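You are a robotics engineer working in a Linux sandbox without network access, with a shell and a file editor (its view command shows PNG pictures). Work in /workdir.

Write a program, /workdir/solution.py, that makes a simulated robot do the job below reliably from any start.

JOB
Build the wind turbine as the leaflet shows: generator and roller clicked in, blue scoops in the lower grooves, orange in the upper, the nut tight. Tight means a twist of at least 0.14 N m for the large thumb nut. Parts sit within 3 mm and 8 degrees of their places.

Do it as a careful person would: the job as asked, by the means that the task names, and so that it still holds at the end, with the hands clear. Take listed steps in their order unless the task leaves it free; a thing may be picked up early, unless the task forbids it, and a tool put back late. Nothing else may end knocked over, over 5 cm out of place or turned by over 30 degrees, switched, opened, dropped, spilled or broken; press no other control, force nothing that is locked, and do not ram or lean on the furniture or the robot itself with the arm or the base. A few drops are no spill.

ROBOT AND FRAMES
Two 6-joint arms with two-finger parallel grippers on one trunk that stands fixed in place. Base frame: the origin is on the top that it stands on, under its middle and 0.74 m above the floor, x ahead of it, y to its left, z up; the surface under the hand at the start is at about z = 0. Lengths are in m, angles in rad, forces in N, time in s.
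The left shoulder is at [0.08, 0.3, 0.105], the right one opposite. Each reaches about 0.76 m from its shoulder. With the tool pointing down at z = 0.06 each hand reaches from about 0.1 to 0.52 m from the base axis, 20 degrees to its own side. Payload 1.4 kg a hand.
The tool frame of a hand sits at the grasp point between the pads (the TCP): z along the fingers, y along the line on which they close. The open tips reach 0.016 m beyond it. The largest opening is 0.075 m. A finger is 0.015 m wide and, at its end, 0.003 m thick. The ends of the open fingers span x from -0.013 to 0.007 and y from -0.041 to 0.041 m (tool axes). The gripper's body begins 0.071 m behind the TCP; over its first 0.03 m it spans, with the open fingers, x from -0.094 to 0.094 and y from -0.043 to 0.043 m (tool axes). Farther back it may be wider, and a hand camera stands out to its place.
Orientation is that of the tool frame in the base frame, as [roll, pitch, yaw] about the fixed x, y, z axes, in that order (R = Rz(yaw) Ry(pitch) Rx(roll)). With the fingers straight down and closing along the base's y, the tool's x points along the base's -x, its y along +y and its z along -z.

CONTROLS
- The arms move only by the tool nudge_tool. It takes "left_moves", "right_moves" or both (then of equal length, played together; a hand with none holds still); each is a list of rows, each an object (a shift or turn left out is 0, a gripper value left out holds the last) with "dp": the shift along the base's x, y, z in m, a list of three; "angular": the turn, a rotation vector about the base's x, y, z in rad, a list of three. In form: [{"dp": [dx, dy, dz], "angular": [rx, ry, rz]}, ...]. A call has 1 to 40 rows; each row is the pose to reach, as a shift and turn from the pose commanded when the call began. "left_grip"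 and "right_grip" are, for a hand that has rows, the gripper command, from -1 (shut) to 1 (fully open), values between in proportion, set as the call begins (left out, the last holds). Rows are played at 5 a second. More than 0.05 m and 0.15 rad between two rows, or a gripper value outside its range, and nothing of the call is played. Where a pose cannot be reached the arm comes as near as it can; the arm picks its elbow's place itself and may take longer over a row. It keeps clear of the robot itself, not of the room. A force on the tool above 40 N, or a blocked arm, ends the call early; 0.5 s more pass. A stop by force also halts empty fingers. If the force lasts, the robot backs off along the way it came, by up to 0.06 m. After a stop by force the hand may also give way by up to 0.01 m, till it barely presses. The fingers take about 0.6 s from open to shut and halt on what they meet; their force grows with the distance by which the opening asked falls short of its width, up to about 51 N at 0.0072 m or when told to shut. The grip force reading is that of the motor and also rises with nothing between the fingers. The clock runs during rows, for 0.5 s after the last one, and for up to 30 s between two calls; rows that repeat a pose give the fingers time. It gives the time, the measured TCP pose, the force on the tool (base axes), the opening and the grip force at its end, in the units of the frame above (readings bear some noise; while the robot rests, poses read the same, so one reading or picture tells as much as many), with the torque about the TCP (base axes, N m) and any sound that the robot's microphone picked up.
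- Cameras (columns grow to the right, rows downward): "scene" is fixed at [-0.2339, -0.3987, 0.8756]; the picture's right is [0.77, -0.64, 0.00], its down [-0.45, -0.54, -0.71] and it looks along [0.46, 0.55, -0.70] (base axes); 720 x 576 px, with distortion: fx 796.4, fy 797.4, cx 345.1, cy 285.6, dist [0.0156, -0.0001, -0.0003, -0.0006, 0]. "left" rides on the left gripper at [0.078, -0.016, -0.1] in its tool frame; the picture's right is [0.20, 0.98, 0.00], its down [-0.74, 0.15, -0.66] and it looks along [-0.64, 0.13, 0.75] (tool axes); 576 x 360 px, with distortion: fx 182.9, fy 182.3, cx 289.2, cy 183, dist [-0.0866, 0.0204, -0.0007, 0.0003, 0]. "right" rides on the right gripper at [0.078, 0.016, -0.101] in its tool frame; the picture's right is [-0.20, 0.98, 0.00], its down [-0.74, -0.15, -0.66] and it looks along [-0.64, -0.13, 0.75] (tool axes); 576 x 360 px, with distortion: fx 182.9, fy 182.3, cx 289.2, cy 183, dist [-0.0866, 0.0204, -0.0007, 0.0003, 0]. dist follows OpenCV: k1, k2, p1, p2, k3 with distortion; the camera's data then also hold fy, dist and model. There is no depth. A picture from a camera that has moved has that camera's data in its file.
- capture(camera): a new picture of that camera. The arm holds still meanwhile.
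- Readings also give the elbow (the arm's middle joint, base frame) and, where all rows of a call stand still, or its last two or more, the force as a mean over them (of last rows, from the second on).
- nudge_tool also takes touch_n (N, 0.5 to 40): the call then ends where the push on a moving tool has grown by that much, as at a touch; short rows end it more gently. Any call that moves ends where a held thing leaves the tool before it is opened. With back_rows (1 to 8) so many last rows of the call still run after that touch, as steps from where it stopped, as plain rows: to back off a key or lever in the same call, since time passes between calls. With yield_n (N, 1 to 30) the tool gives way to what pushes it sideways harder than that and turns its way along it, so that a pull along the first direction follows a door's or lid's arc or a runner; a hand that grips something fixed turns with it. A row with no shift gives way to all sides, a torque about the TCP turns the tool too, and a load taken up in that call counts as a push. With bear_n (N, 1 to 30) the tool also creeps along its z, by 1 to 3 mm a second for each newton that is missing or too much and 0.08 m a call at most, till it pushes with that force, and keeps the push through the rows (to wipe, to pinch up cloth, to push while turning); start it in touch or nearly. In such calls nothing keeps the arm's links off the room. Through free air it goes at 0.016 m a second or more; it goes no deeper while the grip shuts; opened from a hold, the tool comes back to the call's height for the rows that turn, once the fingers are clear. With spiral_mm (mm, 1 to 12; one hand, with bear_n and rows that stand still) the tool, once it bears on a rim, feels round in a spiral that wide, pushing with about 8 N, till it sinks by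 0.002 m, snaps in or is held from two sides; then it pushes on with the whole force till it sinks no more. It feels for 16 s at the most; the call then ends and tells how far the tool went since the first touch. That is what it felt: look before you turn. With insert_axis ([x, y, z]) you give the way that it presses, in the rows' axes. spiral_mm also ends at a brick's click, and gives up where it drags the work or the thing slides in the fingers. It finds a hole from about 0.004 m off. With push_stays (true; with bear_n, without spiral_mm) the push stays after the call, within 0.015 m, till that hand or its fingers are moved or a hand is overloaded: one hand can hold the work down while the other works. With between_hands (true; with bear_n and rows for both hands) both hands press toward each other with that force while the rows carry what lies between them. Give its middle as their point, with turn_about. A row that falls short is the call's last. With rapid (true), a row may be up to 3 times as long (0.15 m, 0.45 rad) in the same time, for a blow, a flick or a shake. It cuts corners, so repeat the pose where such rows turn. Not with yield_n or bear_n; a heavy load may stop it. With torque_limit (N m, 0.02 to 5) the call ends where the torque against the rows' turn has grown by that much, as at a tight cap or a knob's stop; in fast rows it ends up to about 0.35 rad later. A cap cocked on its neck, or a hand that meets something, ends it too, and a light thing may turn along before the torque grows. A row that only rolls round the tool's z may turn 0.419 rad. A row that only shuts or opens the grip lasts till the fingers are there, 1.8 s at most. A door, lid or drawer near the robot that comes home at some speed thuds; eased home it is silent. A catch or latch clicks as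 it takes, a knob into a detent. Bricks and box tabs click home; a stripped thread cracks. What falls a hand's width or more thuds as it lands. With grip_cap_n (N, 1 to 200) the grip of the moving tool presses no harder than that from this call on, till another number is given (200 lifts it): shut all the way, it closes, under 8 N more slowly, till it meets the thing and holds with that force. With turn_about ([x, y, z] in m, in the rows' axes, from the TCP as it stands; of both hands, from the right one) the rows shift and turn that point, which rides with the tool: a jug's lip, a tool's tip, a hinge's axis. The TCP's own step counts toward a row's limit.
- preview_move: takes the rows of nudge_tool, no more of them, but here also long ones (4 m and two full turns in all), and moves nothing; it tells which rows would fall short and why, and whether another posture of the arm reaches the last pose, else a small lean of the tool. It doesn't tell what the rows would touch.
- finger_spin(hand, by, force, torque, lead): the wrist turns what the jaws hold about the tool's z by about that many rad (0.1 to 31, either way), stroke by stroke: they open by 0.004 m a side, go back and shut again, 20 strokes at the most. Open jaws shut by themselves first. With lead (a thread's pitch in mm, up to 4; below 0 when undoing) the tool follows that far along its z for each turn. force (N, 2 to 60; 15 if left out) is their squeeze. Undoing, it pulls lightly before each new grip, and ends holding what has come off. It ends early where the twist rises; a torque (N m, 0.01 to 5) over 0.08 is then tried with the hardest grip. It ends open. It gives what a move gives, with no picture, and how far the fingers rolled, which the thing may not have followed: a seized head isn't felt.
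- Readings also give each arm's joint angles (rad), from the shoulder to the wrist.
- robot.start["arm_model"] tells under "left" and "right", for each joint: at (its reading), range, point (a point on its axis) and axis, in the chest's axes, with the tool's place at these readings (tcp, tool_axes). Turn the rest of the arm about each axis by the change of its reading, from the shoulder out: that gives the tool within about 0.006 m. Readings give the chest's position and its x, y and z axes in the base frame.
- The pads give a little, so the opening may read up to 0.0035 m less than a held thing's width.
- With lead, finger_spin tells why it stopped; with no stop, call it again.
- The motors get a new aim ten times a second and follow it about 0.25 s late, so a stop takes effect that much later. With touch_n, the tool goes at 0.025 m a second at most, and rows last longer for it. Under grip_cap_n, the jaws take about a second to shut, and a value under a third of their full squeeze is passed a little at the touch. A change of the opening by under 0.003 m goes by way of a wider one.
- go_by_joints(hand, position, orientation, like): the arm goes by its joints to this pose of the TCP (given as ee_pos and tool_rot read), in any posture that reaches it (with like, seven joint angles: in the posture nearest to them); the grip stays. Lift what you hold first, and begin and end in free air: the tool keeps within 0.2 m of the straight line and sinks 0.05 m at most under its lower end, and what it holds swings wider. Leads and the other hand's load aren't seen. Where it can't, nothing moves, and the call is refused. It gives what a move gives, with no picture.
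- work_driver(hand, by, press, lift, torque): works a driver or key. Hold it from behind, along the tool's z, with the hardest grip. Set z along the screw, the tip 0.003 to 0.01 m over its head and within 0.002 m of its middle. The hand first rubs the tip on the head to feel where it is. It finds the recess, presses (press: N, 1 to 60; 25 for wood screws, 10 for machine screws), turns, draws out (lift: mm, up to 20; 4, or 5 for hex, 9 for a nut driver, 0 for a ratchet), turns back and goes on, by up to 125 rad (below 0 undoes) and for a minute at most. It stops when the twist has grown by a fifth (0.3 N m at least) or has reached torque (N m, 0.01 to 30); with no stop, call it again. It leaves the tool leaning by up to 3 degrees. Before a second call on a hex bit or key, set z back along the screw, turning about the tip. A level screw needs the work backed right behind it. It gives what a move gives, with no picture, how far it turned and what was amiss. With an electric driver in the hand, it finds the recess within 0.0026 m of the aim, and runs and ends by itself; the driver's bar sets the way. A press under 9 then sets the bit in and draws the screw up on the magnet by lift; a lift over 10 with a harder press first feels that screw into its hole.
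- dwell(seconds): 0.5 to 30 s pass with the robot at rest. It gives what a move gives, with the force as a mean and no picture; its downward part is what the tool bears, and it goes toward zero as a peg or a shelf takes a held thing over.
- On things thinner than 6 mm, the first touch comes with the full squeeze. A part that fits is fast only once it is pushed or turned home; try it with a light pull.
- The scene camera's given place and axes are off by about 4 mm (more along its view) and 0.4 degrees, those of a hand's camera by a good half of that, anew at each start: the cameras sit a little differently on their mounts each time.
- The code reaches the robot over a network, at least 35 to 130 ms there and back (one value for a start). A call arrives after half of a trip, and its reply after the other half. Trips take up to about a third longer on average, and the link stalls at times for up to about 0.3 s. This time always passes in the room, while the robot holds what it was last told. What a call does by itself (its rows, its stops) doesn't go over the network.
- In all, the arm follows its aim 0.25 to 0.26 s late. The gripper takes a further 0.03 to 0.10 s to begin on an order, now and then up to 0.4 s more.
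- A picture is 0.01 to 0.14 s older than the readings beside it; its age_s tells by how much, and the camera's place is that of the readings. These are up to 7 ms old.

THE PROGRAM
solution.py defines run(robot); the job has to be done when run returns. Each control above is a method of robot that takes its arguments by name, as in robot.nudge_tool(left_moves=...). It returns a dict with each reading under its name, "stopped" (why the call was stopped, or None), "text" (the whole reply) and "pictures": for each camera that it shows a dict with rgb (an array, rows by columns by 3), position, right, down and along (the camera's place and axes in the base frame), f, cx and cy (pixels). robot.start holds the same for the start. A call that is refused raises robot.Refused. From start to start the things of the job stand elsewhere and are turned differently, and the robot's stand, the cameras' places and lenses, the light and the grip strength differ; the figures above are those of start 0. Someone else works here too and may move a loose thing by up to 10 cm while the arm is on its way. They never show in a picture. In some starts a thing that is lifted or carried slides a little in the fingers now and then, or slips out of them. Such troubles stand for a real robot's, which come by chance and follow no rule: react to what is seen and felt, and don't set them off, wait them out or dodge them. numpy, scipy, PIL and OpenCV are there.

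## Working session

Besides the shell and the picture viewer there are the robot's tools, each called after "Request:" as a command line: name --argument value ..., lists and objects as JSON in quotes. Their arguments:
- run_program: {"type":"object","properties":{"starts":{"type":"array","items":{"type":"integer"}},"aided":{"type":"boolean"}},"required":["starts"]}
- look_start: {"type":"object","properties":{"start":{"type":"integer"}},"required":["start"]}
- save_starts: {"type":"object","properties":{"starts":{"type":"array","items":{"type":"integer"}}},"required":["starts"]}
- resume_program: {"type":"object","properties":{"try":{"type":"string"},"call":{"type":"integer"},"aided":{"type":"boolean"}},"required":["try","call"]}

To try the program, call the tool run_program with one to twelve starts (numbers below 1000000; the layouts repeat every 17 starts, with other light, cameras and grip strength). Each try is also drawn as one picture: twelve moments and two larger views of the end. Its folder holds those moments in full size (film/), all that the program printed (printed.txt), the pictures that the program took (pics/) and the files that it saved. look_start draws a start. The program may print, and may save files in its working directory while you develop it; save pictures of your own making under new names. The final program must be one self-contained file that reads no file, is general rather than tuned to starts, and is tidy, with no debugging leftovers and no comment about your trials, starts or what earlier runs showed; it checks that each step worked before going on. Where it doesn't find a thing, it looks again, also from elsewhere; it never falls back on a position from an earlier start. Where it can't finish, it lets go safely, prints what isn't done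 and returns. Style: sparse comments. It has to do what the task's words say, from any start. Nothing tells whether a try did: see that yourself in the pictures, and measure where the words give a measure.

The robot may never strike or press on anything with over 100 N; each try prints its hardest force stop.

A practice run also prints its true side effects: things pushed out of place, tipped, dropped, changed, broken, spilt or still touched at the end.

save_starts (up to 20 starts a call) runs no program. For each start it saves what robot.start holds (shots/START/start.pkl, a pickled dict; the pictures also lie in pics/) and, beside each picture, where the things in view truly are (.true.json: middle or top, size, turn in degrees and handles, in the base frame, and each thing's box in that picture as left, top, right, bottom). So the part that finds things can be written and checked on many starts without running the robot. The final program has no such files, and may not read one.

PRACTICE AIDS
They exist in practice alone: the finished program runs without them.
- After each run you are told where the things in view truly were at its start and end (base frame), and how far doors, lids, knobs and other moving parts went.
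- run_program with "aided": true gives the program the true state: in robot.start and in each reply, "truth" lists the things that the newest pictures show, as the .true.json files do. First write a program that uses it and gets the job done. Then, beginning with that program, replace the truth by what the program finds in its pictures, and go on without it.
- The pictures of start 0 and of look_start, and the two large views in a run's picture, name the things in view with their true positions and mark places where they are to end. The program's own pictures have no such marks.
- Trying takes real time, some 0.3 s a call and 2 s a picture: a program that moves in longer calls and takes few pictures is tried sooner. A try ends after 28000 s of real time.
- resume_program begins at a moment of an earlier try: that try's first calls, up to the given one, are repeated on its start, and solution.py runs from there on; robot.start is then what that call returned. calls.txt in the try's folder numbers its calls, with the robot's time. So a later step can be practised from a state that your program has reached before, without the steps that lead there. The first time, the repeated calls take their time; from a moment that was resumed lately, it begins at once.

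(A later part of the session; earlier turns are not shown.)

```bash
cd /workdir && cat dev/i_job.py
```

```text
from h_plan import *


# ---------------------------------------------------------- handling parts

def grip_motions(part):
    """How a held part can move, one a column: along the pads, across them, up; sway, pitch, and spin about its axis."""
    up = part.state.R[:, 2] if abs(part.state.R[1, 2]) < 0.7 else -UP
    axes = np.array([np.cross((0, 1, 0), up), (0, 1, 0), up])
    pivots = np.outer((1, 1, 0), PINCH - part.state.p)
    return np.hstack([np.vstack([axes.T, 0 * axes]) * MM, twists_about(pivots, axes) * DEG])


def grip_doubt(part, *deviations):
    """Covariance of a held part from the standard deviations of those motions in mm and degrees."""
    A = grip_motions(part) * deviations
    return A @ A.T


def notice_shift(cell, views, things, guesses, wide, tolerated=NARROW):
    """Moves the first of the things, which carries the others, if their edges show much better somewhere else."""
    part, before, belief = things[0], things[0].state, cell.belief

    def refit(state, cov, reaches=NARROW):
        part.state = state
        outlines = Belief().assume(part, cov).fit(cell.sightings(views, things), reaches)
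        return sum(o.evidence for o in outlines), agrees(outlines, None, 0.6), part.state

    least = refit(before, belief.cov[belief.slots[part], belief.slots[part]] + wide / 100, tolerated)[0]
    evidence, fits, state = max((refit(guess, wide) for guess in guesses), key=lambda result: result[0])
    part.state = before
    shifted = fits and evidence > 1.3 * least + 1
    if shifted:
        debug('slid', part.kind, round(least, 1), round(evidence, 1), state.minus(before) / np.repeat([MM, DEG], 3))
        part.state = state
        belief.loosen(part, wide)
    return shifted


def observe(arm, reaches=NARROW, scene=False):
    """Looks with the hand's camera, and with the scene's if asked; gives the things that are not where expected."""
    views, part = [arm.cell.view(arm)] + ([arm.cell.view()] if scene else []), arm.held
    if part and part.kind != 'bearing':
        slides = [part.state.shifted(-drop * MM * arm.tool.world.R[2]) for drop in (0, 3, 6)]
        notice_shift(arm.cell, views[:1], [part], slides, grip_doubt(part, 0.8, 0.3, 4, 1, 2.5, 4))
    return arm.cell.look(*views, reaches=reaches)


def take_over(arm, part, grasp):
    """The pads centre the part and line it up with themselves; along them it stays where it stood."""
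    cell, motions = arm.cell, grip_motions(Node(grasp.inv()))
    keep = motions @ np.diag([0.5 if part.kind in SCOOPS else 1, 0, 1, 0, 1, 1]) @ np.linalg.inv(motions)
    cell.belief.attach(part, arm.tool, keep)
    part.state = seated(part.kind, grasp).inv().plus(keep @ part.state.minus(grasp.inv()))
    deviations = (1.2, 0.5, 1.3, 1.5, 1.3, 5) if part.kind in SCOOPS else (0.8, 0.4, 0.7, 1, 1, 3)
    cell.belief.loosen(part, grip_doubt(part, *deviations))
    cell.loose.remove(part)
    arm.held, arm.held_gap = part, arm.gap


def between_pads(arm, kind):
    return max(HOLDS[kind].width - 3.5, 1.3) < arm.gap / MM < HOLDS[kind].width + 4.5


def pick(arm, part, grasp):
    cell, planned, name = arm.cell, part.world, held_as(part, grasp)
    gap, hover = open_gap(name), (planned @ grasp).raised(hover_height(part.kind))
    if arm.gap > max(gap, 0.044):
        arm.grip(max(gap, 0.04))
    higher = [hover.raised(dz) for dz in np.arange(1, 6) * 0.01]
    arm.travel([hover, *itertools.takewhile(lambda pose: arm.can_take(pose, 8 * MM, gap), higher)][-1])
    arm.grip(gap)
    cell.belief.loosen(part, doubt(3, 0, 0, 15))
    observe(arm, WIDE, scene=True)
    moved = part.world.minus(planned)
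    if part not in cell.loose or norm(moved[:3]) > 8 * MM or norm(moved[3:]) > 12 * DEG:
        raise Setback(f'the {part.kind} is not where it was')
    if not arm.would_go((part.world @ grasp).shifted(-4 * MM * unit(part.world.p))):
        arm.shun()
        raise Setback(f'the {part.kind} is too near the robot for this grasp')
    arm.slide((part.world @ grasp).raised(hover_height(part.kind)), 0.05)
    arm.slide((part.world @ grasp).raised(6 * MM), 0.025)
    # From this low, the bearing's seal is seen too flatly to tell whether it is still there.
    there = part not in cell.update([cell.view(arm)])[1] or part.kind == 'bearing'
    if there:
        arm.sink(PINCH, (part.world @ grasp)(PINCH) + 0.6 * MM * UP)
        arm.play([arm.aim] * 6, 0, grip_cap_n=HOLDS[name].squeeze)
        debug('closed', (arm.tool.world.inv() @ part.world).minus(grasp.inv())[:3] / MM, 'gap', round(arm.gap / MM, 1))
    if not between_pads(arm, name):
        arm.grip(gap)
        arm.slide(hover, 0.04)
        observe(arm, WIDE, scene=True)
        arm.shun()
        raise Setback(f'the fingers missed the {part.kind}' if there else f'the {part.kind} is not where it was')
    take_over(arm, part, grasp)
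    arm.opening = gap
    arm.lift(0.02, 0.04)
    observe(arm, WIDE)


def set_down(arm, poses=None):
    cell, part = arm.cell, arm.held
    if not poses:
        poses = standing(part.kind, free_spots(cell, part.kind, part))
        poses += [arm.stopover.raised(4 * MM)] if arm.stopover else []
    costs, turn = table_efforts(arm, part, poses, [part.state.inv()])
    if np.isinf(costs.min(initial=np.inf)):
        raise Setback(f'there is no room to put down the {part.kind}')
    pose = poses[costs.argmin()] @ turns(part.kind)[turn[costs.argmin(), 0]]
    arm.travel(pose.raised(0.02) @ part.state.inv())
    observe(arm, scene=True)
    arm.slide(pose.raised(6 * MM) @ part.state.inv(), 0.02)
    arm.sink(part.state.p, pose.p - 4 * MM * UP, 4 * MM, press=2)
    part.state, part.parent, arm.held = part.world if lies(part) else on_table(part.world), None, None
    cell.loose.append(part)
    cell.belief.assume(part, leeway(part, 3, 10))
    arm.grip(arm.opening)
    arm.lift(hover_height(part.kind) + 0.01)
    if lies(part):
        cell.lose(part)
    observe(arm)


def fetch(cell, kind, holds, later_costs):
    """Gets a part of this kind into the building hand, held so that it can be fitted."""
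    builder, helper = cell.arms
    for _ in range(4):
        cell.search(kind)
        plan = plan_fetch(cell, kind, holds, later_costs)
        if np.isinf(plan.cost):
            plan = plan_clearing(cell, plan.part)
        if np.isinf(plan.cost):
            cell.lose(plan.part)
            raise Setback(f'there is no way to grasp the {kind}')
        debug('plan', plan.part.kind, round(plan.cost, 1), plan.arm.hand, (plan.part.world.p[:2] / MM).round(), 'tilt', round(np.arccos(-plan.grasp.R[2, 2]) / DEG), 'arc', round(heading(plan.grasp((0.004, 0, 0.016))) / DEG), 'spot', plan.spot and (plan.spot.p / MM).round())
        cell.make_way_for(plan.arm)
        if plan.arm is helper and helper.surveys < 2:
            cell.survey(helper, lambda: helper.surveys >= 2)
            continue
        plan.arm.stopover = plan.spot
        try:
            pick(plan.arm, plan.part, plan.grasp)
        except cell.robot.Refused:
            plan.arm.shun()
            raise
        if plan.spot is None:
            return
        set_down(plan.arm, [plan.spot])
    raise Setback(f'the {kind} could not be brought within reach')


# ---------------------------------------------------------------- building

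SOCKET, SHAFT_TOP, THREAD_TOP, PITCH = (0.035, 0, 0), 0.198, 0.192, 0.00125
IDLE_TWIST, TIGHT_TWIST, PLATE_PLAY = 0.1, 0.33, 3.5 * DEG
# The leaflet's steps: kind, and height of the part's foot (mm).
LEAFLET = (('generator', 16), ('roller', 42), ('bearing', 37), ('wheel', 45), ('plate', 58), *[('blue', 61)] * 3,
           ('plate', 114), *[('orange', 117)] * 3, ('disc', 170), ('nut', 184))
# Where a part is tried next if it comes down on the rim: along the pads and across them (mm).
SEARCH = ((0, 0), (-1.2, 0), (1.2, 0), (-0.5, -1.1), (0.5, 1.1), (-1, 1.1), (1, -1.1), (0, 0), (-2.3, -0.5), (2.3, 0.5),
          (-2.3, 0.8), (2.3, -0.8))
CLICKERS, SLIDERS = ('generator', 'roller'), ('bearing', 'wheel')


def due_yaw(plates_below):
    """The first plate lines up with the base; the second is turned against it by half the way between two grooves."""
    return plates_below[-1].state.yaw + THIRDS[1] / 2 if plates_below else 0.0


class Step:
    """Fits one part."""

    def __init__(self, cell, kind, height):
        self.cell, self.arm, self.kind = cell, cell.arms[0], kind
        self.seat = self.part = self.grasp = None
        self.tried = self.threaded = self.tight = False
        self.plates = [part for part in cell.fitted if part.kind == 'plate']
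        if kind in SCOOPS:
            seats, self.depth = [Node(turn @ GROOVE, self.plates[-1]) for turn in turns('plate')], GROOVE_DEPTH
            self.seats = [s for s in seats if all(norm(s.world.p - part.world.p) > 0.01 for part in cell.fitted)]
            return
        parent, pose = cell.base, upright(height * MM * UP, due_yaw(self.plates))
        self.depth = SHAFT_TOP - height * MM
        if kind == 'generator':
            pose, self.depth = pose.shifted(SOCKET), 5 * MM
        elif kind == 'roller':
            parent, pose, self.depth = cell.fitted[0], pose.raised(-LEAFLET[0][1] * MM), 9 * MM
        self.seats = [Node(pose @ turn, parent) for turn in turns(kind)]

    def efforts(self, holds, slack=0.5):
        """The effort of fitting with each grasp (rows) at each seat (columns)."""
        rises = (self.depth - 0.07 if self.kind in SLIDERS else 0, self.depth + 0.012)
        poses = [seat.world @ grasp for grasp in holds for seat in self.seats]
        obstacles = [thing for thing in self.cell.obstacles() if thing is not self.part]
        return effort(self.arm, poses, rises, obstacles, release_gap(self.kind), slack).reshape(len(holds), -1)

    def over(self, height):
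        """The tool's pose that holds the part this high over its seat."""
        return self.seat.world.raised(height) @ (self.arm.held.state.inv() if self.arm.held else self.grasp)

    def offset(self):
        return self.part.world.p - self.seat.world.p

    def allow_spin(self):
        """The plates spin freely on the shaft, so any touch may turn them."""
        for plate in self.plates:
            self.cell.belief.loosen(plate, doubt(0.1, 0, 0, 3 if plate is self.seat.parent else 2))

    def has_spun(self, plate, views):
        guesses = [plate.state @ upright((0, 0, 0), yaw) for yaw in np.arange(-60, 60, 10) * DEG]
        tier = [plate] + [part for part in self.cell.fitted if part.parent is plate]
        return notice_shift(self.cell, views, tier, guesses, doubt(0.01, yaw=8), tolerated=(2,))

    def approach(self):
        """Carries the part to the easiest of its seats; a scoop stops a little outside the rotor."""
        arm = self.arm
        (costs,) = self.efforts([arm.held.state.inv()])
        if np.isinf(costs.min()):
            raise Setback(f'the {self.kind} sits badly in the fingers')
        self.seat = self.seats[sweep(costs)[0] if self.kind == 'nut' else costs.argmin()]
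        pose = self.over(self.depth + 0.012)
        aside = pose.shifted(0.012 * unit((self.seat.world.p - self.cell.base.world.p) * (1, 1, 0)))
        arm.travel(aside if self.kind in SCOOPS and arm.can_take(aside, 2 * MM) else pose)
        self.allow_spin()
        observe(arm, (8, 4, 2), scene=True)

    def enter(self):
        """Brings the part past the rim of its seat, feeling round if it comes down on it."""
        arm = self.arm
        dip = SHAFT_TOP - THREAD_TOP if self.kind == 'nut' else min(self.depth, 8 * MM)
        for along, across in SEARCH:
            shift = rot_z(arm.tool.world.yaw) @ (along, across, 0) * MM
            arm.slide(self.over(self.depth + 7 * MM).shifted(shift), 0.02)
            observe(arm)
            if self.offset()[2] < self.depth + 4.5 * MM or arm.held.world.lean > 1.5 * DEG:
                arm.slide(self.over(self.depth + 7 * MM).shifted(shift), 0.02)
            note(self, 'lined')
            arm.sink(arm.held.state.p, self.seat.world.p + shift + (self.depth - dip - 2 * MM) * UP, dip + 2 * MM)
            note(self, 'entered')
            if self.offset()[2] < self.depth - 0.6 * dip or self.clicked():
                return
            arm.lift(6 * MM, 0.02)
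            self.cell.belief.loosen(arm.held, grip_doubt(arm.held, 0.3, 0.1, 0.5, 0.3, 1.5, 1))
            self.allow_spin()
        raise Setback(f'the {self.kind} did not go in')

    def lower(self):
        """Down the shaft as far as the hand can go."""
        arm = self.arm
        if self.kind in SLIDERS:
            heights = np.linspace(self.depth - 8 * MM, 0, 60)
            free = arm.clearance([arm.tool.angles_for(self.over(h)) for h in heights], [self.cell.base], 0.06)
            arm.slide(self.over(heights[np.argmax(np.r_[free[1:], 0] < 8 * MM)]), 0.04)
        else:
            arm.slide(self.over(min(6 * MM, self.offset()[2])), 0.04)
            arm.sink(arm.held.state.p, self.seat.world.p, self.depth, press=14)
        note(self, 'lowered')

    def misturn(self):
        return wrap(due_yaw(self.plates[:-1]) - self.plates[-1].state.yaw, THIRDS[1])

    def true_up(self):
        """Turns the plate back to its place by the scoop that stands in it."""
        plate, off = self.plates[-1], self.misturn()
        steps = int(abs(off) / PLATE_PLAY)
        for _ in range(steps):
            before, plate.state = plate.state, plate.state @ upright((0, 0, 0), off / steps)
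            if not self.arm.can_take(self.over(MM), 1.5 * MM, release_gap(self.kind)):
                plate.state = before
                break
            self.arm.slide(self.over(MM), 0.01)
            note(self, 'trued')

    def bring_in(self):
        self.approach()
        if self.kind in SCOOPS and self.has_spun(self.plates[-1], [self.cell.view(self.arm)]):
            self.approach()
        self.enter()
        with contextlib.suppress(Setback):
            if self.kind == 'nut':
                self.arm.play(self.stroke(self.part.state.inv()))
            elif self.kind in SCOOPS:
                self.true_up()
            elif self.kind not in CLICKERS:
                self.threaded = True
                self.lower()

    def place(self):
        """Fetches the part and leaves it in its seat. One that won't go in is put down, to be taken anew."""
        cell, arm = self.cell, self.arm
        if not arm.held:
            costs, holds = zip(*grasps(self.kind))
            fitting = self.efforts([seated(self.kind, grasp) for grasp in holds], 1.5).min(1)
            fetch(cell, self.kind, holds, costs + fitting)
        self.part, self.threaded = arm.held, False
        try:
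            self.bring_in()
        except Slipped:
            # A part that slips out right over its seat mostly drops into it; the next look tells.
            if norm(self.offset()[:2]) > 0.012:
                raise
        except Setback:
            arm.shun()
            set_down(arm)
            raise
        dropped, rest = not arm.held, THREAD_TOP - self.seat.state.p[2] if self.kind == 'nut' else 0
        self.part.state, self.part.parent, arm.held = self.seat.state.raised(rest), self.seat.parent, None
        cell.fitted.append(self.part)
        self.let_go()
        if dropped and self.kind in CLICKERS and not self.clicked():
            self.disown()

    def let_go(self):
        """Opens the fingers; round a scoop they ease first, or it springs back and kicks the plate round."""
        if self.kind in SCOOPS:
            self.arm.grip(0, 2)
        self.arm.grip(release_gap(self.kind))
        self.cell.belief.assume(self.part, self.play_in_seat())
        self.allow_spin()

    def play_in_seat(self):
        return doubt(0.4, 1.5, 2, 5) if self.kind in SCOOPS else doubt(0.2, 1.5, 0.3, 5)

    def clicked(self):
        return self.kind in CLICKERS and self.cell.clicks > CLICKERS.index(self.kind)

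    def regrip(self, squeeze):
        """Shuts the fingers on the placed part, if it is there."""
        self.arm.grip(0, squeeze)
        if not between_pads(self.arm, self.kind):
            self.arm.grip(open_gap(self.kind))
            self.arm.lift(0.03)
            self.disown()

    def disown(self):
        """Counts the part as loose again, so that it is sought and taken anew."""
        cell, part = self.cell, self.part
        part.state, part.parent = part.world, None
        cell.fitted.remove(part)
        cell.loose.append(part)
        cell.belief.assume(part, doubt(2, 3, 2, 8))
        observe(self.arm, WIDE, scene=True)
        raise Setback(f'the {self.kind} is not in its seat')

    def click_in(self):
        """Presses the part till it clicks, taking it a little higher each time."""
        arm = self.arm
        for _ in range(3):
            if self.clicked():
                return
            arm.lift(2 * MM, 0.01)
            self.regrip(HOLDS[self.kind].squeeze)
            start = arm.aim
            for push in np.arange(2, 15, 2) * MM:
                if not self.clicked() and arm.force[2] < 26:
                    arm.play(arm.ramp(start.raised(-push), 0.01) + [start.raised(-push)])
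            note(self, 'pressed')
            arm.play([arm.aim] + arm.ramp(start, 0.02) + [start], release_gap(self.kind))

    def stroke(self, grasp):
        """Aims that turn the nut clockwise as far as the arm can follow."""
        seats = [self.seats[i] for i in sweep(self.efforts([grasp])[0])]
        yaws = np.unwrap([seat.world.yaw for seat in seats])
        axis = np.r_[self.seat.world.p[:2], self.part.world.p[2] - MM]
        return [self.arm.aim_for(upright(axis, yaw) @ grasp) for yaw in np.arange(yaws[0], yaws[-1] - 0.05, -0.13)]

    def screw_on(self):
        """Runs the nut down stroke by stroke and tightens it. Free strokes show the joints' own friction."""
        arm, nut, idle, firm = self.arm, self.part, [IDLE_TWIST], False
        for count in range(70):
            aims = self.stroke(grasp_pose(2 * MM * UP, 0, 35 * DEG))
            arm.play([arm.aim] * 2 + arm.ramp(min(aims, key=lambda aim: norm(aim.minus(arm.aim))), 0.05), 0.042)
            if self.tight:
                return
            arm.play([aim for aim in aims[::-1] if aim.minus(arm.aim)[5] > 0] + aims[:1])
            if firm or count % 5 == 0:
                self.cell.belief.loosen(nut, doubt(0, 1, 0, 0))
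                observe(arm)
                note(self, 'stroke')
            self.regrip(40 if firm else 25)
            if firm:
                self.tight = self.tighten(aims, np.median(idle))
            else:
                firm = bool(arm.play(aims, torque_limit=0.15)['stopped']) or arm.torque[2] > np.median(idle) + 0.12
                idle.append(arm.torque[2])
                nut.state = nut.state.raised(-PITCH * 0.13 * (len(aims) - 1) / (2 * np.pi))
        arm.grip(0.042)
        raise Setback('the nut did not get tight')

    def tighten(self, aims, idle):
        """Turns on in small steps till the twist, less the joints' own friction, is well over what is asked."""
        for before, after in zip(aims, aims[1:]):
            for share in (1 / 3, 2 / 3, 1):
                if self.arm.play([before.plus(share * after.minus(before))])['stopped']:
                    return False
                debug('twist', self.arm.torque[2], idle)
                if self.arm.torque[2] > idle + TIGHT_TWIST:
                    return True
        return False

    def check(self):
        """Draws the hand back and makes sure that the part shows in its seat."""
        arm, part = self.arm, self.part
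        for rise in (hover_height(self.kind), 0.02):
            arm.lift(rise)
            views = [self.cell.view(arm), self.cell.view()]
            for plate in self.plates if self.kind in SCOOPS else ():
                self.has_spun(plate, views)
            odd = self.cell.look(*views)
            off = part.state.minus(self.seat.state)
            debug('let go', part.kind, part in odd, off / np.repeat([MM, DEG], 3))
            shows = part not in odd and norm(off[:3]) < 2.5 * MM and norm(off[3:5]) < 7 * DEG
            if self.clicked() if self.kind in CLICKERS else shows:
                return
            self.cell.belief.assume(part, self.play_in_seat())
        debug('CHECK FAILED')
        if self.threaded or self.tight:
            part.state = self.seat.state
            print(f'The {self.kind} is on the shaft, but could not be seen to sit at its height.')
        else:
            self.disown()

    def square_tier(self):
        """Takes a tier's last scoop again if its plate has been knocked askew."""
        arm, (costs, holds) = self.arm, zip(*grasps(self.kind))
        for _ in range(4):
            efforts = self.efforts(holds)[:, 0] + costs
            debug('askew', round(self.misturn() / DEG), efforts.min().round(1))
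            if abs(self.misturn()) < 1.5 * PLATE_PLAY or np.isinf(efforts.min()):
                break
            self.grasp = holds[efforts.argmin()]
            arm.travel(self.over(0.02))
            observe(arm)
            arm.slide(self.over(0.015), 0.02)
            arm.sink(PINCH, self.over(MM)(PINCH))
            arm.grip(0, 10)
            if between_pads(arm, self.kind):
                self.true_up()
            self.let_go()
            self.check()
        if abs(self.misturn()) > 2 * PLATE_PLAY:
            print(f'The plate with the {self.kind} scoops is left turned by {abs(self.misturn()) / DEG:.0f} degrees.')

    def run(self):
        troubled = self.tried or any(old.kind == self.kind for old in self.cell.lost)
        self.cell.maybe_fallen, self.tried = self.kind if troubled else None, True
        if self.part not in self.cell.fitted:
            self.place()
        if self.kind == 'nut':
            self.screw_on()
        elif self.kind in CLICKERS:
            self.click_in()
        self.check()
        if self.kind in SCOOPS and len(self.seats) == 1:
            self.square_tier()


def sweep(costs):
    """The numbers of the easy turns next to the easiest, in clockwise order."""
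    easy, first, last = costs < costs.min() + 1.5, costs.argmin(), costs.argmin()
    while easy[(first + 1) % len(costs)] and first - last < 5:
        first += 1
    while easy[last - 1] and first - last < 10:
        last -= 1
    return np.arange(first, last - 1, -1) % len(costs)


def persist(cell, action, patience=12):
    for arm in cell.arms:
        arm.shunned.clear()
    while True:
        try:
            for arm in cell.arms:
                if arm.held and arm.stopover:
                    set_down(arm)
            return action()
        except (Setback, cell.robot.Refused) as trouble:
            patience -= 4 if isinstance(trouble, Unseen) else 1
            if patience <= 0:
                raise
            print(f'Trying again: {trouble}.')


def withdraw(cell):
    """Empties the hands, on a free spot or else on whatever is below, and takes them away."""
    for arm in cell.arms:
        with contextlib.suppress(Setback, cell.robot.Refused):
            if arm.held:
                set_down(arm)
        try:
            if arm.held:
                arm.play(arm.ramp(arm.aim.raised(-arm.held.world.p[2]), 0.025), touch_n=8)
                arm.held = None
                arm.grip(arm.opening)
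            cell.park(arm)
        except (Setback, cell.robot.Refused) as trouble:
            print(f'The {arm.hand} arm stays where it is: {trouble}.')


def run(robot):
    cell, done = Cell(robot), 0
    try:
        persist(cell, cell.explore)
        for step in LEAFLET:
            persist(cell, Step(cell, *step).run)
            done += 1
    except (Setback, robot.Refused) as trouble:
        print(f'Stopped: {trouble}. Not fitted:', ', '.join(step[0] for step in LEAFLET[done:]))
    withdraw(cell)
```

```bash
cd /workdir && cat dev/g_cell.py dev/x_dev.py
```

```text
from f_arm import *


# ------------------------------------------------------------ the workplace

KIT = {'disc': 1, 'blue': 3, 'orange': 3, 'plate': 2, 'wheel': 1, 'generator': 1, 'nut': 1, 'roller': 1, 'bearing': 1}
# How far edges are sought from where they are expected, round by round (pixels).
NARROW, WIDE = (5, 3, 2), (10, 5, 3, 2)


class Cell:
    """What is known of the arms, the cameras and the things on the table."""

    def __init__(self, robot):
        self.robot, self.belief = robot, Belief()
        self.scene_camera = Node(camera_pose(robot.start['pictures']['scene']))
        self.belief.assume(self.scene_camera, doubt(3.5, 4.5, 0.3, 0.3))
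        self.arms = [Arm(self, hand) for hand in SIDE]
        self.fixtures, self.bounds = [Node(Pose(), None, 'trunk')], [Node(Pose(), None, 'trunk margin')]
        self.base, self.loose, self.lost, self.fitted, self.clicks = None, [], [], [], 0
        self.maybe_fallen = None

    def take(self, reply):
        for arm in self.arms:
            arm.read(reply)
        return self.listen(reply)

    def listen(self, reply):
        for line in reply['text'].splitlines():
            if line.startswith('heard'):
                self.clicks += line.count('snap') - line.count('pop')
        return reply

    def things(self):
        return [self.base] * bool(self.base) + self.fitted + self.loose + [arm.held for arm in self.arms if arm.held]

    def obstacles(self, arm=None):
        """All that stands on the table and, if an arm is given, the other arm."""
        others = [node for a in self.arms if arm not in (None, a) for node in (a.links, a.fittings, *a.fingers)]
        standing = [self.base] * bool(self.base) + self.fitted + self.loose
        return self.fixtures + self.bounds + standing + [old for old in self.lost if self.missing(old.kind)] + others

    def scene(self, view):
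        """All that may show in a view."""
        bodies = [node for arm in self.arms for node in (arm.links, arm.palm, *arm.fingers)]
        return self.fixtures + self.things() + bodies + [a.fittings for a in self.arms if a.camera is not view.node]

    def view(self, arm=None):
        name, camera = (arm.hand, arm.camera) if arm else ('scene', self.scene_camera)
        return View(self.listen(self.robot.capture(camera=name))['pictures'][name], camera)

    def sightings(self, views, things):
        return [(view, things, self.scene(view)) for view in views]

    def update(self, views, reaches=NARROW):
        """Brings the belief in line with the views; gives the outlines, and the things that are not where expected."""
        things, before = self.things(), self.belief.snapshot()
        outlines = self.belief.fit(self.sightings(views, things), reaches)
        odd = [thing for thing in things if not agrees(outlines, thing, 0.45)]
        if odd:
            self.belief.restore(before)
            outlines = self.belief.fit(self.sightings(views, [thing for thing in things if thing not in odd]), reaches)
        for part in self.loose:
            self.belief.loosen(part, doubt(0.2, 0, 0, 2))
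        return outlines, odd

    def look(self, *views, reaches=NARROW):
        """Updates the belief, gives up loose parts that have gone, and seeks the missing ones."""
        outlines, odd = self.update(views, reaches)
        for part in [part for part in self.loose if part in odd or not agrees(outlines, part, 0.85)]:
            if part in odd and not self.refit(part, views):
                self.lose(part)
            elif any(self.is_misread(part, view) for view in views):
                debug('misread', part.kind)
                self.lose(part)
        for view in views:
            self.seek(view)
        return odd

    def is_misread(self, part, view):
        base = self.base if part.kind == self.maybe_fallen else None
        return (base or part.kind in SCOOPS) and misread(view, part, self.scene(view), base)

    def refit(self, part, views):
        """Follows a loose part that has been nudged a little, if it shows there."""
        before = part.state
        outlines = Belief().assume(part, leeway(part, 4, 15)).fit(self.sightings(views, [part]), (6, 3, 2))
        self.belief.assume(part, leeway(part, 2, 8))
        if not agrees(outlines, part, 0.65):
            part.state = before
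        return part.state is not before

    def lose(self, part):
        """Gives up a part's place, but keeps clear of it till the part has been found again."""
        self.loose.remove(part)
        self.lost.append(part)

    def missing(self, kind):
        return KIT[kind] - sum(thing.kind == kind for thing in self.things())

    def seek(self, view):
        x, y, _ = self.base.world.p
        low, high = (-0.03, y - 0.46), (x + 0.36, y + 0.48)
        if view.node is not self.scene_camera:
            below = view.node.parent.world.p[:2]
            low, high = np.maximum(low, below - 0.3), np.minimum(high, below + 0.3)
        for kind in KIT:
            while self.missing(kind) and np.all(np.subtract(high, low) > 0.05):
                score, part = find(view, kind, self.scene(view), low, high)
                if kind == self.maybe_fallen and score < 0.85 and high[1] > y - 0.26:
                    # Among the other kit's parts, a fallen one can't be told apart.
                    rival = find(view, kind, self.scene(view), np.maximum(low, (-1, y - 0.31)), high, self.base)
                    score, part = (rival[0] - 0.15, rival[1]) if rival[0] - 0.15 > score else (score, part)
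                if not part or score < self.least_score(part):
                    break
                self.add_loose(part, view)

    def least_score(self, part):
        """A match has to be the better the deeper it lies among the parts of the other kit."""
        return np.interp(self.base.world.local(part.world.p)[0], (0.33, 0.45), (0.5, 0.8))

    def add_loose(self, part, view):
        self.belief.forget_all_but(self.things(), KIT)
        self.loose.append(part)
        self.lost = [old for old in self.lost if self.missing(old.kind) and norm(old.world.p - part.world.p) > 0.025]
        SHAPES['other kit'].solids[0].clearings.append(self.base.world.local(part.world.p)[:2])
        self.belief.assume(part, leeway(part, 10, 20)).fit([(view, [part], self.scene(view))], (2,))

    def find_base(self, view, least_score=0.35):
        score, base = find(view, 'base', self.scene(view), (0.1, -0.6), (0.65, 0.75))
        if score > least_score:
            self.base = base
            self.fixtures.append(Node(Pose(), base, 'leaflets'))
            self.bounds += [Node(Pose(), base, kind) for kind in ('wall', 'other kit')]
            self.belief.assume(base, doubt(10, yaw=5))
            self.look(self.view(), reaches=NARROW if view.node is self.scene_camera else WIDE)

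    def calibrate(self, arm, view):
        """The first match of a hand's view, which may be off by several degrees."""
        self.belief.fit([(view, arm.fingers, [arm.palm, *arm.fingers])], (6, 3, 2))
        before, results = self.belief.snapshot(), []
        for wrist in [(0, 0, 0), *itertools.product((-0.04, 0.04), repeat=3)]:
            guess = np.zeros(len(self.belief.cov))
            guess[self.belief.slots[arm.tool]][3:6] = wrist
            outlines = self.belief.fit([(view, self.things(), self.scene(view))], (20, 10, 5, 3), guess)
            found, count = matched(outlines)
            agreeing = sum(o.count >= 15 and o.found > 0.7 * o.count for o in outlines)
            results.append((found / max(count, 1) * (agreeing >= 2), self.belief.snapshot()))
            self.belief.restore(before)
            if results[-1][0] > 0.75:
                break
        share, best = max(results, key=lambda result: result[0])
        if share > 0.6:
            self.belief.restore(best)
            arm.calibrated = True

    def lookouts(self, arm):
        """Postures from which the hand's camera sees the table, those that face the base first."""
        facing = heading(self.base.world.p - arm_root(arm.hand))
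        for reach, height, tilt in ((0.2, 0.15, 0.1), (0.34, 0.15, 0.15), (0.27, 0.25, 0.45)):
            for turn in (0, -0.6, 0.6, -1.1, 1.1):
                posture = arm.posture(facing + turn * SIDE[arm.hand], reach, height, tilt, 0.4 * turn)
                margin = 0.02 if arm.calibrated else 0.04
                if arm.tool.room(posture) > 0.02 and arm.clearance([posture], self.obstacles(arm))[0] > margin:
                    yield posture

    def survey(self, arm, done):
        for posture in self.lookouts(arm):
            if done():
                return
            try:
                arm.go_to(posture)
            except Setback:
                continue
            self.look(self.view())
            view = self.view(arm)
            if not arm.calibrated:
                self.calibrate(arm, view)
            if arm.calibrated:
                self.look(view, reaches=WIDE)
                arm.surveys += 1

    def park(self, arm):
        if not arm.parked:
            places = ((1.2, 0.37), (1.2, 0.25), (0.9, 0.25), (0.6, 0.25), (0.3, 0.25), (0, 0.25))
            postures = [arm.posture(bearing * SIDE[arm.hand], reach, 0.2, 0.3) for bearing, reach in places]
            arm.go_to(postures[np.minimum(arm.clearance(postures, self.obstacles(arm)), 0.05).argmax()])
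            arm.parked = True

    def make_way_for(self, arm):
        self.park(self.arms[arm is self.arms[0]])

    def search(self, kind):
        """Looks round with one hand after the other till all parts of this kind are known."""
        if self.missing(kind):
            self.look(*[self.view(arm) for arm in self.arms if arm.calibrated and not arm.parked], self.view())
        for arm in self.arms:
            if self.missing(kind):
                self.make_way_for(arm)
                self.survey(arm, lambda: not self.missing(kind))
        if not any(part.kind == kind for part in self.loose):
            raise Unseen(f'no {kind} is in sight')

    def complete(self):
        return not any(self.missing(kind) for kind in KIT)

    def views_from_above(self):
        """Views for finding the base, with the arms in one high posture after another."""
        left, right = self.arms
        yield self.view()
        for arm, bearing, reach in ((right, -1.2, 0.37), (left, -0.5, 0.26), (left, 0.4, 0.26), (right, 0.5, 0.26)):
            arm.go_to(arm.posture(bearing, reach, 0.28, 0.6))
            yield self.view()
            yield self.view(arm)
        raise Unseen('the base is not in sight')

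    def explore(self):
        if not self.base:
            self.find_base(self.view(), 0.6)
        for arm in self.arms:
            arm.rise()
            arm.inch()
        views = self.views_from_above()
        while not self.base:
            self.find_base(next(views))
        self.arms.sort(key=lambda arm: norm(self.base.world.p - arm_root(arm.hand)))
        builder, helper = self.arms
        self.park(helper)
        self.look(self.view())
        self.survey(builder, lambda: builder.surveys >= 3 and self.complete())
import os
os.environ['OPENBLAS_NUM_THREADS']='1'
from x_util import *
import g_cell
from g_cell import *
LOG=[1]
class Tap:
    def __init__(s,robot,n=0): s.r=robot;s.start=robot.start;s.Refused=robot.Refused;s.n=n;s.t=robot.start.get('time',0);s.truth=robot.start.get('truth') or [];s.last=robot.start;LOG[0] and pickle.dump((n,robot.start),open('start.pkl','wb'))
    def __getattr__(s,name):
        if name.startswith('_') or name=='r': raise AttributeError(name)
        def call(**k):
            s.n+=1;r=getattr(s.r,name)(**k);s.t=r.get('time',s.t)
            if name=='capture': s.truth=(s.truth if s.prev=='capture' else [])+(r.get('truth') or [])
            else: s.last=r;s.truth=r.get('truth') or s.truth
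            s.prev=name
            if LOG[0]:
                with open('log.pkl','ab') as f: pickle.dump((s.n,name,k,dict(r,pictures={c:{a:b for a,b in p.items() if a!='rgb'} for c,p in (r.get('pictures') or {}).items()})),f)
            extra=[l for l in r['text'].split('\n') if l and not l.startswith(('stops so far','time','left_','right_','chest','left joints','right joints'))] if name!='capture' else [l for l in r['text'].split('\n') if l.startswith('heard')]
            if extra: print(f'  [{s.n} t{s.t}]',' | '.join(extra)[:300])
            return r
        return call
    prev=''
def err(cell,t):
    c=[x for x in cell.robot.truth if KIND.get(x['name'])==t.kind]
    if not c: return None
    mid=t.world((.009*(t.kind in SCOOPS),0,t.shape.height/2))
    x=min(c,key=lambda x:norm(mid-x['centre']))
    if norm(mid-x['centre'])>.03 and len(c)<KIT[t.kind]: return None
    e=list(((mid-x['centre'])*1000).round(1))
    if t.kind in('plate',)+SCOOPS: e.append(round(wrap(t.world.yaw-true_pose(x).yaw,2*np.pi/(3 if t.kind=='plate' else 1))/DEG,1))
    return '('+' '.join(f'{v:g}' for v in e)+(f' tilt {x["tilt"]}/{t.world.lean/DEG:.1f}' if x['tilt'] or t.world.lean>.01 else '')+')'
_update=Cell.update
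VERBOSE=[0]
def update(self,views,reaches=(5,3,2)):
    t0=time.time();o,odd=_update(self,views,reaches);r=self.robot
    for v in views: cv2.imwrite(f'v{r.n:04d}_{"s" if v.node is self.scene_camera else "h"}.jpg',overlay(v,o,2)[...,::-1] if v.node is self.scene_camera else overlay(v,o,2)[::-1,::-1,::-1])
    if odd or VERBOSE[0]: print(f'  [{r.n} t{r.t}] look',matched(o),f'{time.time()-t0:.1f}s','ODD' if odd else '',*[f'{t.kind}{err(self,t)}' for t in odd])
    return o,odd
Cell.update=update
_add=Cell.add_loose
def add_loose(self,part,view):
    _add(self,part,view);print(f'  [{self.robot.n}] found',part.kind,(part.world.p*1000).round(),err(self,part))
Cell.add_loose=add_loose
def save(job,tag):
    cell=getattr(job,'cell',job);r=cell.robot;cell.robot=None
    pickle.dump((job,r.n),open(f'state_{tag}.pkl','wb'));cell.robot=r;print(f'SAVED {tag} at call {r.n} t{r.t}')
def load(robot,path):
    job,n=pickle.load(open('/workdir/runs/'+path+'.pkl','rb'));cell=getattr(job,'cell',job);cell.robot=Tap(robot,n);cell.__dict__.setdefault('lost',[]);cell.__dict__.setdefault('maybe_fallen',None);[a.__dict__.setdefault('stopover',None) for a in cell.arms]
    SHAPES['other kit']=cell.bounds[-1].shape
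    for t in cell.things()+cell.fixtures+cell.bounds: t.shape=SHAPES[t.kind]
    return job
def report(cell): print('errors',*[f'{t.kind}{err(cell,t)}' for t in cell.things()[1:]])
from i_job import *
def truth_of(cell,t):
    c=[x for x in cell.robot.truth if KIND.get(x['name'])==t.kind]
    mid=t.world((.009*(t.kind in SCOOPS),0,t.shape.height/2))
    return min(c,key=lambda x:norm(mid-x['centre'])) if c else None
def f1(v): return ' '.join(f'{x:.1f}'.replace('.0','') for x in v)
def gauge(cell):
    if not hasattr(cell,'true_shaft'):
        e=[t.world((.009*(t.kind in SCOOPS),0,t.shape.height/2))-x['centre'] for t in cell.loose for x in [truth_of(cell,t)] if x]
        e=[v for v in e if norm(v)<.02]
        if len(e)<3: return np.zeros(3)
        cell.true_shaft=np.r_[np.round((cell.base.world.p-np.median(e,0)-(.045,.025,0))[:2]/.05)*.05+(.045,.025),0]
    return cell.base.world.p-cell.true_shaft
def tell(cell,t,tag=''):
    x=truth_of(cell,t);b=gauge(cell);mid=t.world((.009*(t.kind in SCOOPS),0,t.shape.height/2))
    print(f'[{cell.robot.n}]',tag,t.kind,'est',f1((t.world.p-cell.base.world.p)*1000),'lean',f1(t.world.R[:2,2]/DEG),*(('| err',f1((mid-b-x['centre'])*1e3),'| z',f1(np.array(x['foot_top_z'])*1000),'yaw',x['yaw'],'tilt',x['tilt']) if x else ()))
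def note(self,tag):
    cell=self.cell;a=cell.arms[0];part=a.held or cell.fitted[-1]
    x=truth_of(cell,part);b=gauge(cell);mid=part.world((.009*(part.kind in SCOOPS),0,part.shape.height/2))
    print(f'[{cell.robot.n}]',part.kind,tag,'off',f1((part.world.p-self.seat.world.p)*1e3),*(('| err',f1((mid-b-x['centre'])*1e3),'| foot',round(x['foot_top_z'][0]*1e3),'tilt',x['tilt'],f'({part.world.lean/DEG:.1f})') if x else ()),'| F',f1(a.force))
import i_job,h_plan,f_arm,e_find
for m in (i_job,h_plan,g_cell,f_arm,e_find): m.debug=print;m.note=note
def devrun(robot,*a,**k):
    import contextlib,re
    try:
        with open('v.txt','w') as f,contextlib.redirect_stdout(f): _devrun(robot,*a,**k)
    finally:
        L=open('v.txt').read().split('\n')
        print(*[l[:90] for l in L if re.match(r'Trying again: (?!the \w+ slipped)|STOP|CHECK|real|slid|misread|The |A plate|askew -?([5-9]|[0-9][0-9])',l) or 'pop' in l or 'out of reach' in l or 'force' in l][-14:],sep='\n')
        print('tries',''.join(l.split()[1][0] for l in L if ' entered ' in l))
def _devrun(robot,state=None,upto=14,at=None,hook=None):
    t0=time.time()
    if state:
        cell=load(robot,state)
        if at:
            cell.robot.n=at;cell.take(robot.start);cell.arms[0].aim=cell.arms[0].reading
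        if hook: hook(cell)
    else:
        cell=Cell(Tap(robot))
    try:
        if not state: persist(cell,cell.explore);gauge(cell);save(cell,'s0')
        for k,step in list(enumerate(LEAFLET))[len(cell.fitted):upto]:
            persist(cell,Step(cell,*step).run);tell(cell,cell.fitted[-1],'done');save(cell,f's{k+1}')
    except (Setback,robot.Refused) as e: print('STOPPED',e);save(cell,'end')
    withdraw(cell);print('real',round(time.time()-t0),'clicks',cell.clicks)
AIDED=[1]
def load_hold(robot,path):
    cell,n,arm,part,grasp=pickle.load(open('/workdir/runs/'+path+'.pkl','rb'));cell.robot=Tap(robot,n);SHAPES['other kit']=cell.bounds[-1].shape
    for t in cell.things()+cell.fixtures+cell.bounds+[x for a in cell.arms for x in a.fingers+[a.palm]]: t.shape=SHAPES[t.kind]
    take_over(arm,part,grasp);return cell

class Replay:
    class Refused(Exception): pass
    def __init__(s,run,after=0):
        import glob
        s.dir='/workdir/runs/'+run;LOG[0]=0;s.log=[];f=open(s.dir+'/log.pkl','rb');s.start=pickle.load(open(s.dir+'/start.pkl','rb'))[1]
        pics=(sorted((p for p in glob.glob(s.dir+'/pics/*.png') if '/000_' not in p),key=lambda p:int(p.split('/')[-1].split('_')[0])))
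        while f.peek(1):
            n,name,k,r=pickle.load(f)
            s.log.append((n,name,k,r))
        for n,_,_,r in s.log[::-1]:
            for c,p in r['pictures'].items():
                if pics: p['file']=pics.pop();assert c in p['file'],(n,c,p['file'])
        s.by={e[0]:e for e in s.log};s.n=max(after,s.log[0][0]-1)
    def get(s,n):
        r=s.by[n][3]
        return dict(r,pictures={c:dict(p,rgb=cv2.imread(p['file'])[...,::-1]) for c,p in r['pictures'].items()})
    def __getattr__(s,name):
        if name.startswith('_'): raise AttributeError(name)
        def call(**k):
            s.n+=1
            if s.n not in s.by or s.by[s.n][1]!=name: raise EOFError(f'replay ends at {s.n} {name}')
            return s.get(s.n)
        return call

def dropping(steps,seed):
    """practice only: lets go of the part once in each of these steps, somewhere on its way"""
    rng=np.random.default_rng(seed);_play=Arm.play;todo=set(steps)
    def play(self,aims,gap=None,**o):
        k=len(self.cell.fitted)
        if self.held and k in todo and sys._getframe(1).f_code.co_name=='go_to' and len(aims)>5:
            todo.discard(k);_play(self,aims[:rng.integers(1,len(aims)-2)])
            held,self.held=self.held,None;z=held.world.p
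            _play(self,[self.aim]*2,self.gap+.006);_play(self,[self.aim]*5,0);self.cell.view();self.cell.view(self)
            c=[x for x in self.cell.robot.truth if KIND.get(x['name'])==held.kind and all(norm(t.world((0,0,t.shape.height/2))-x['centre'])>.02 for t in self.cell.things() if t.kind==held.kind)]
            print('The test drop',self.cell.robot.n,held.kind,'from',f1(((z-self.cell.base.world.p)*1e3).round()),*(('to',f1(((np.array(c[0]['centre'])-self.cell.base.world.p)*1e3).round()),'tilt',c[0]['tilt']) if c else ()))
            self.held=held;self.check_hold();aims=self.ramp(aims[-1],.05)
        return _play(self,aims,gap,**o)
    Arm.play=play
```

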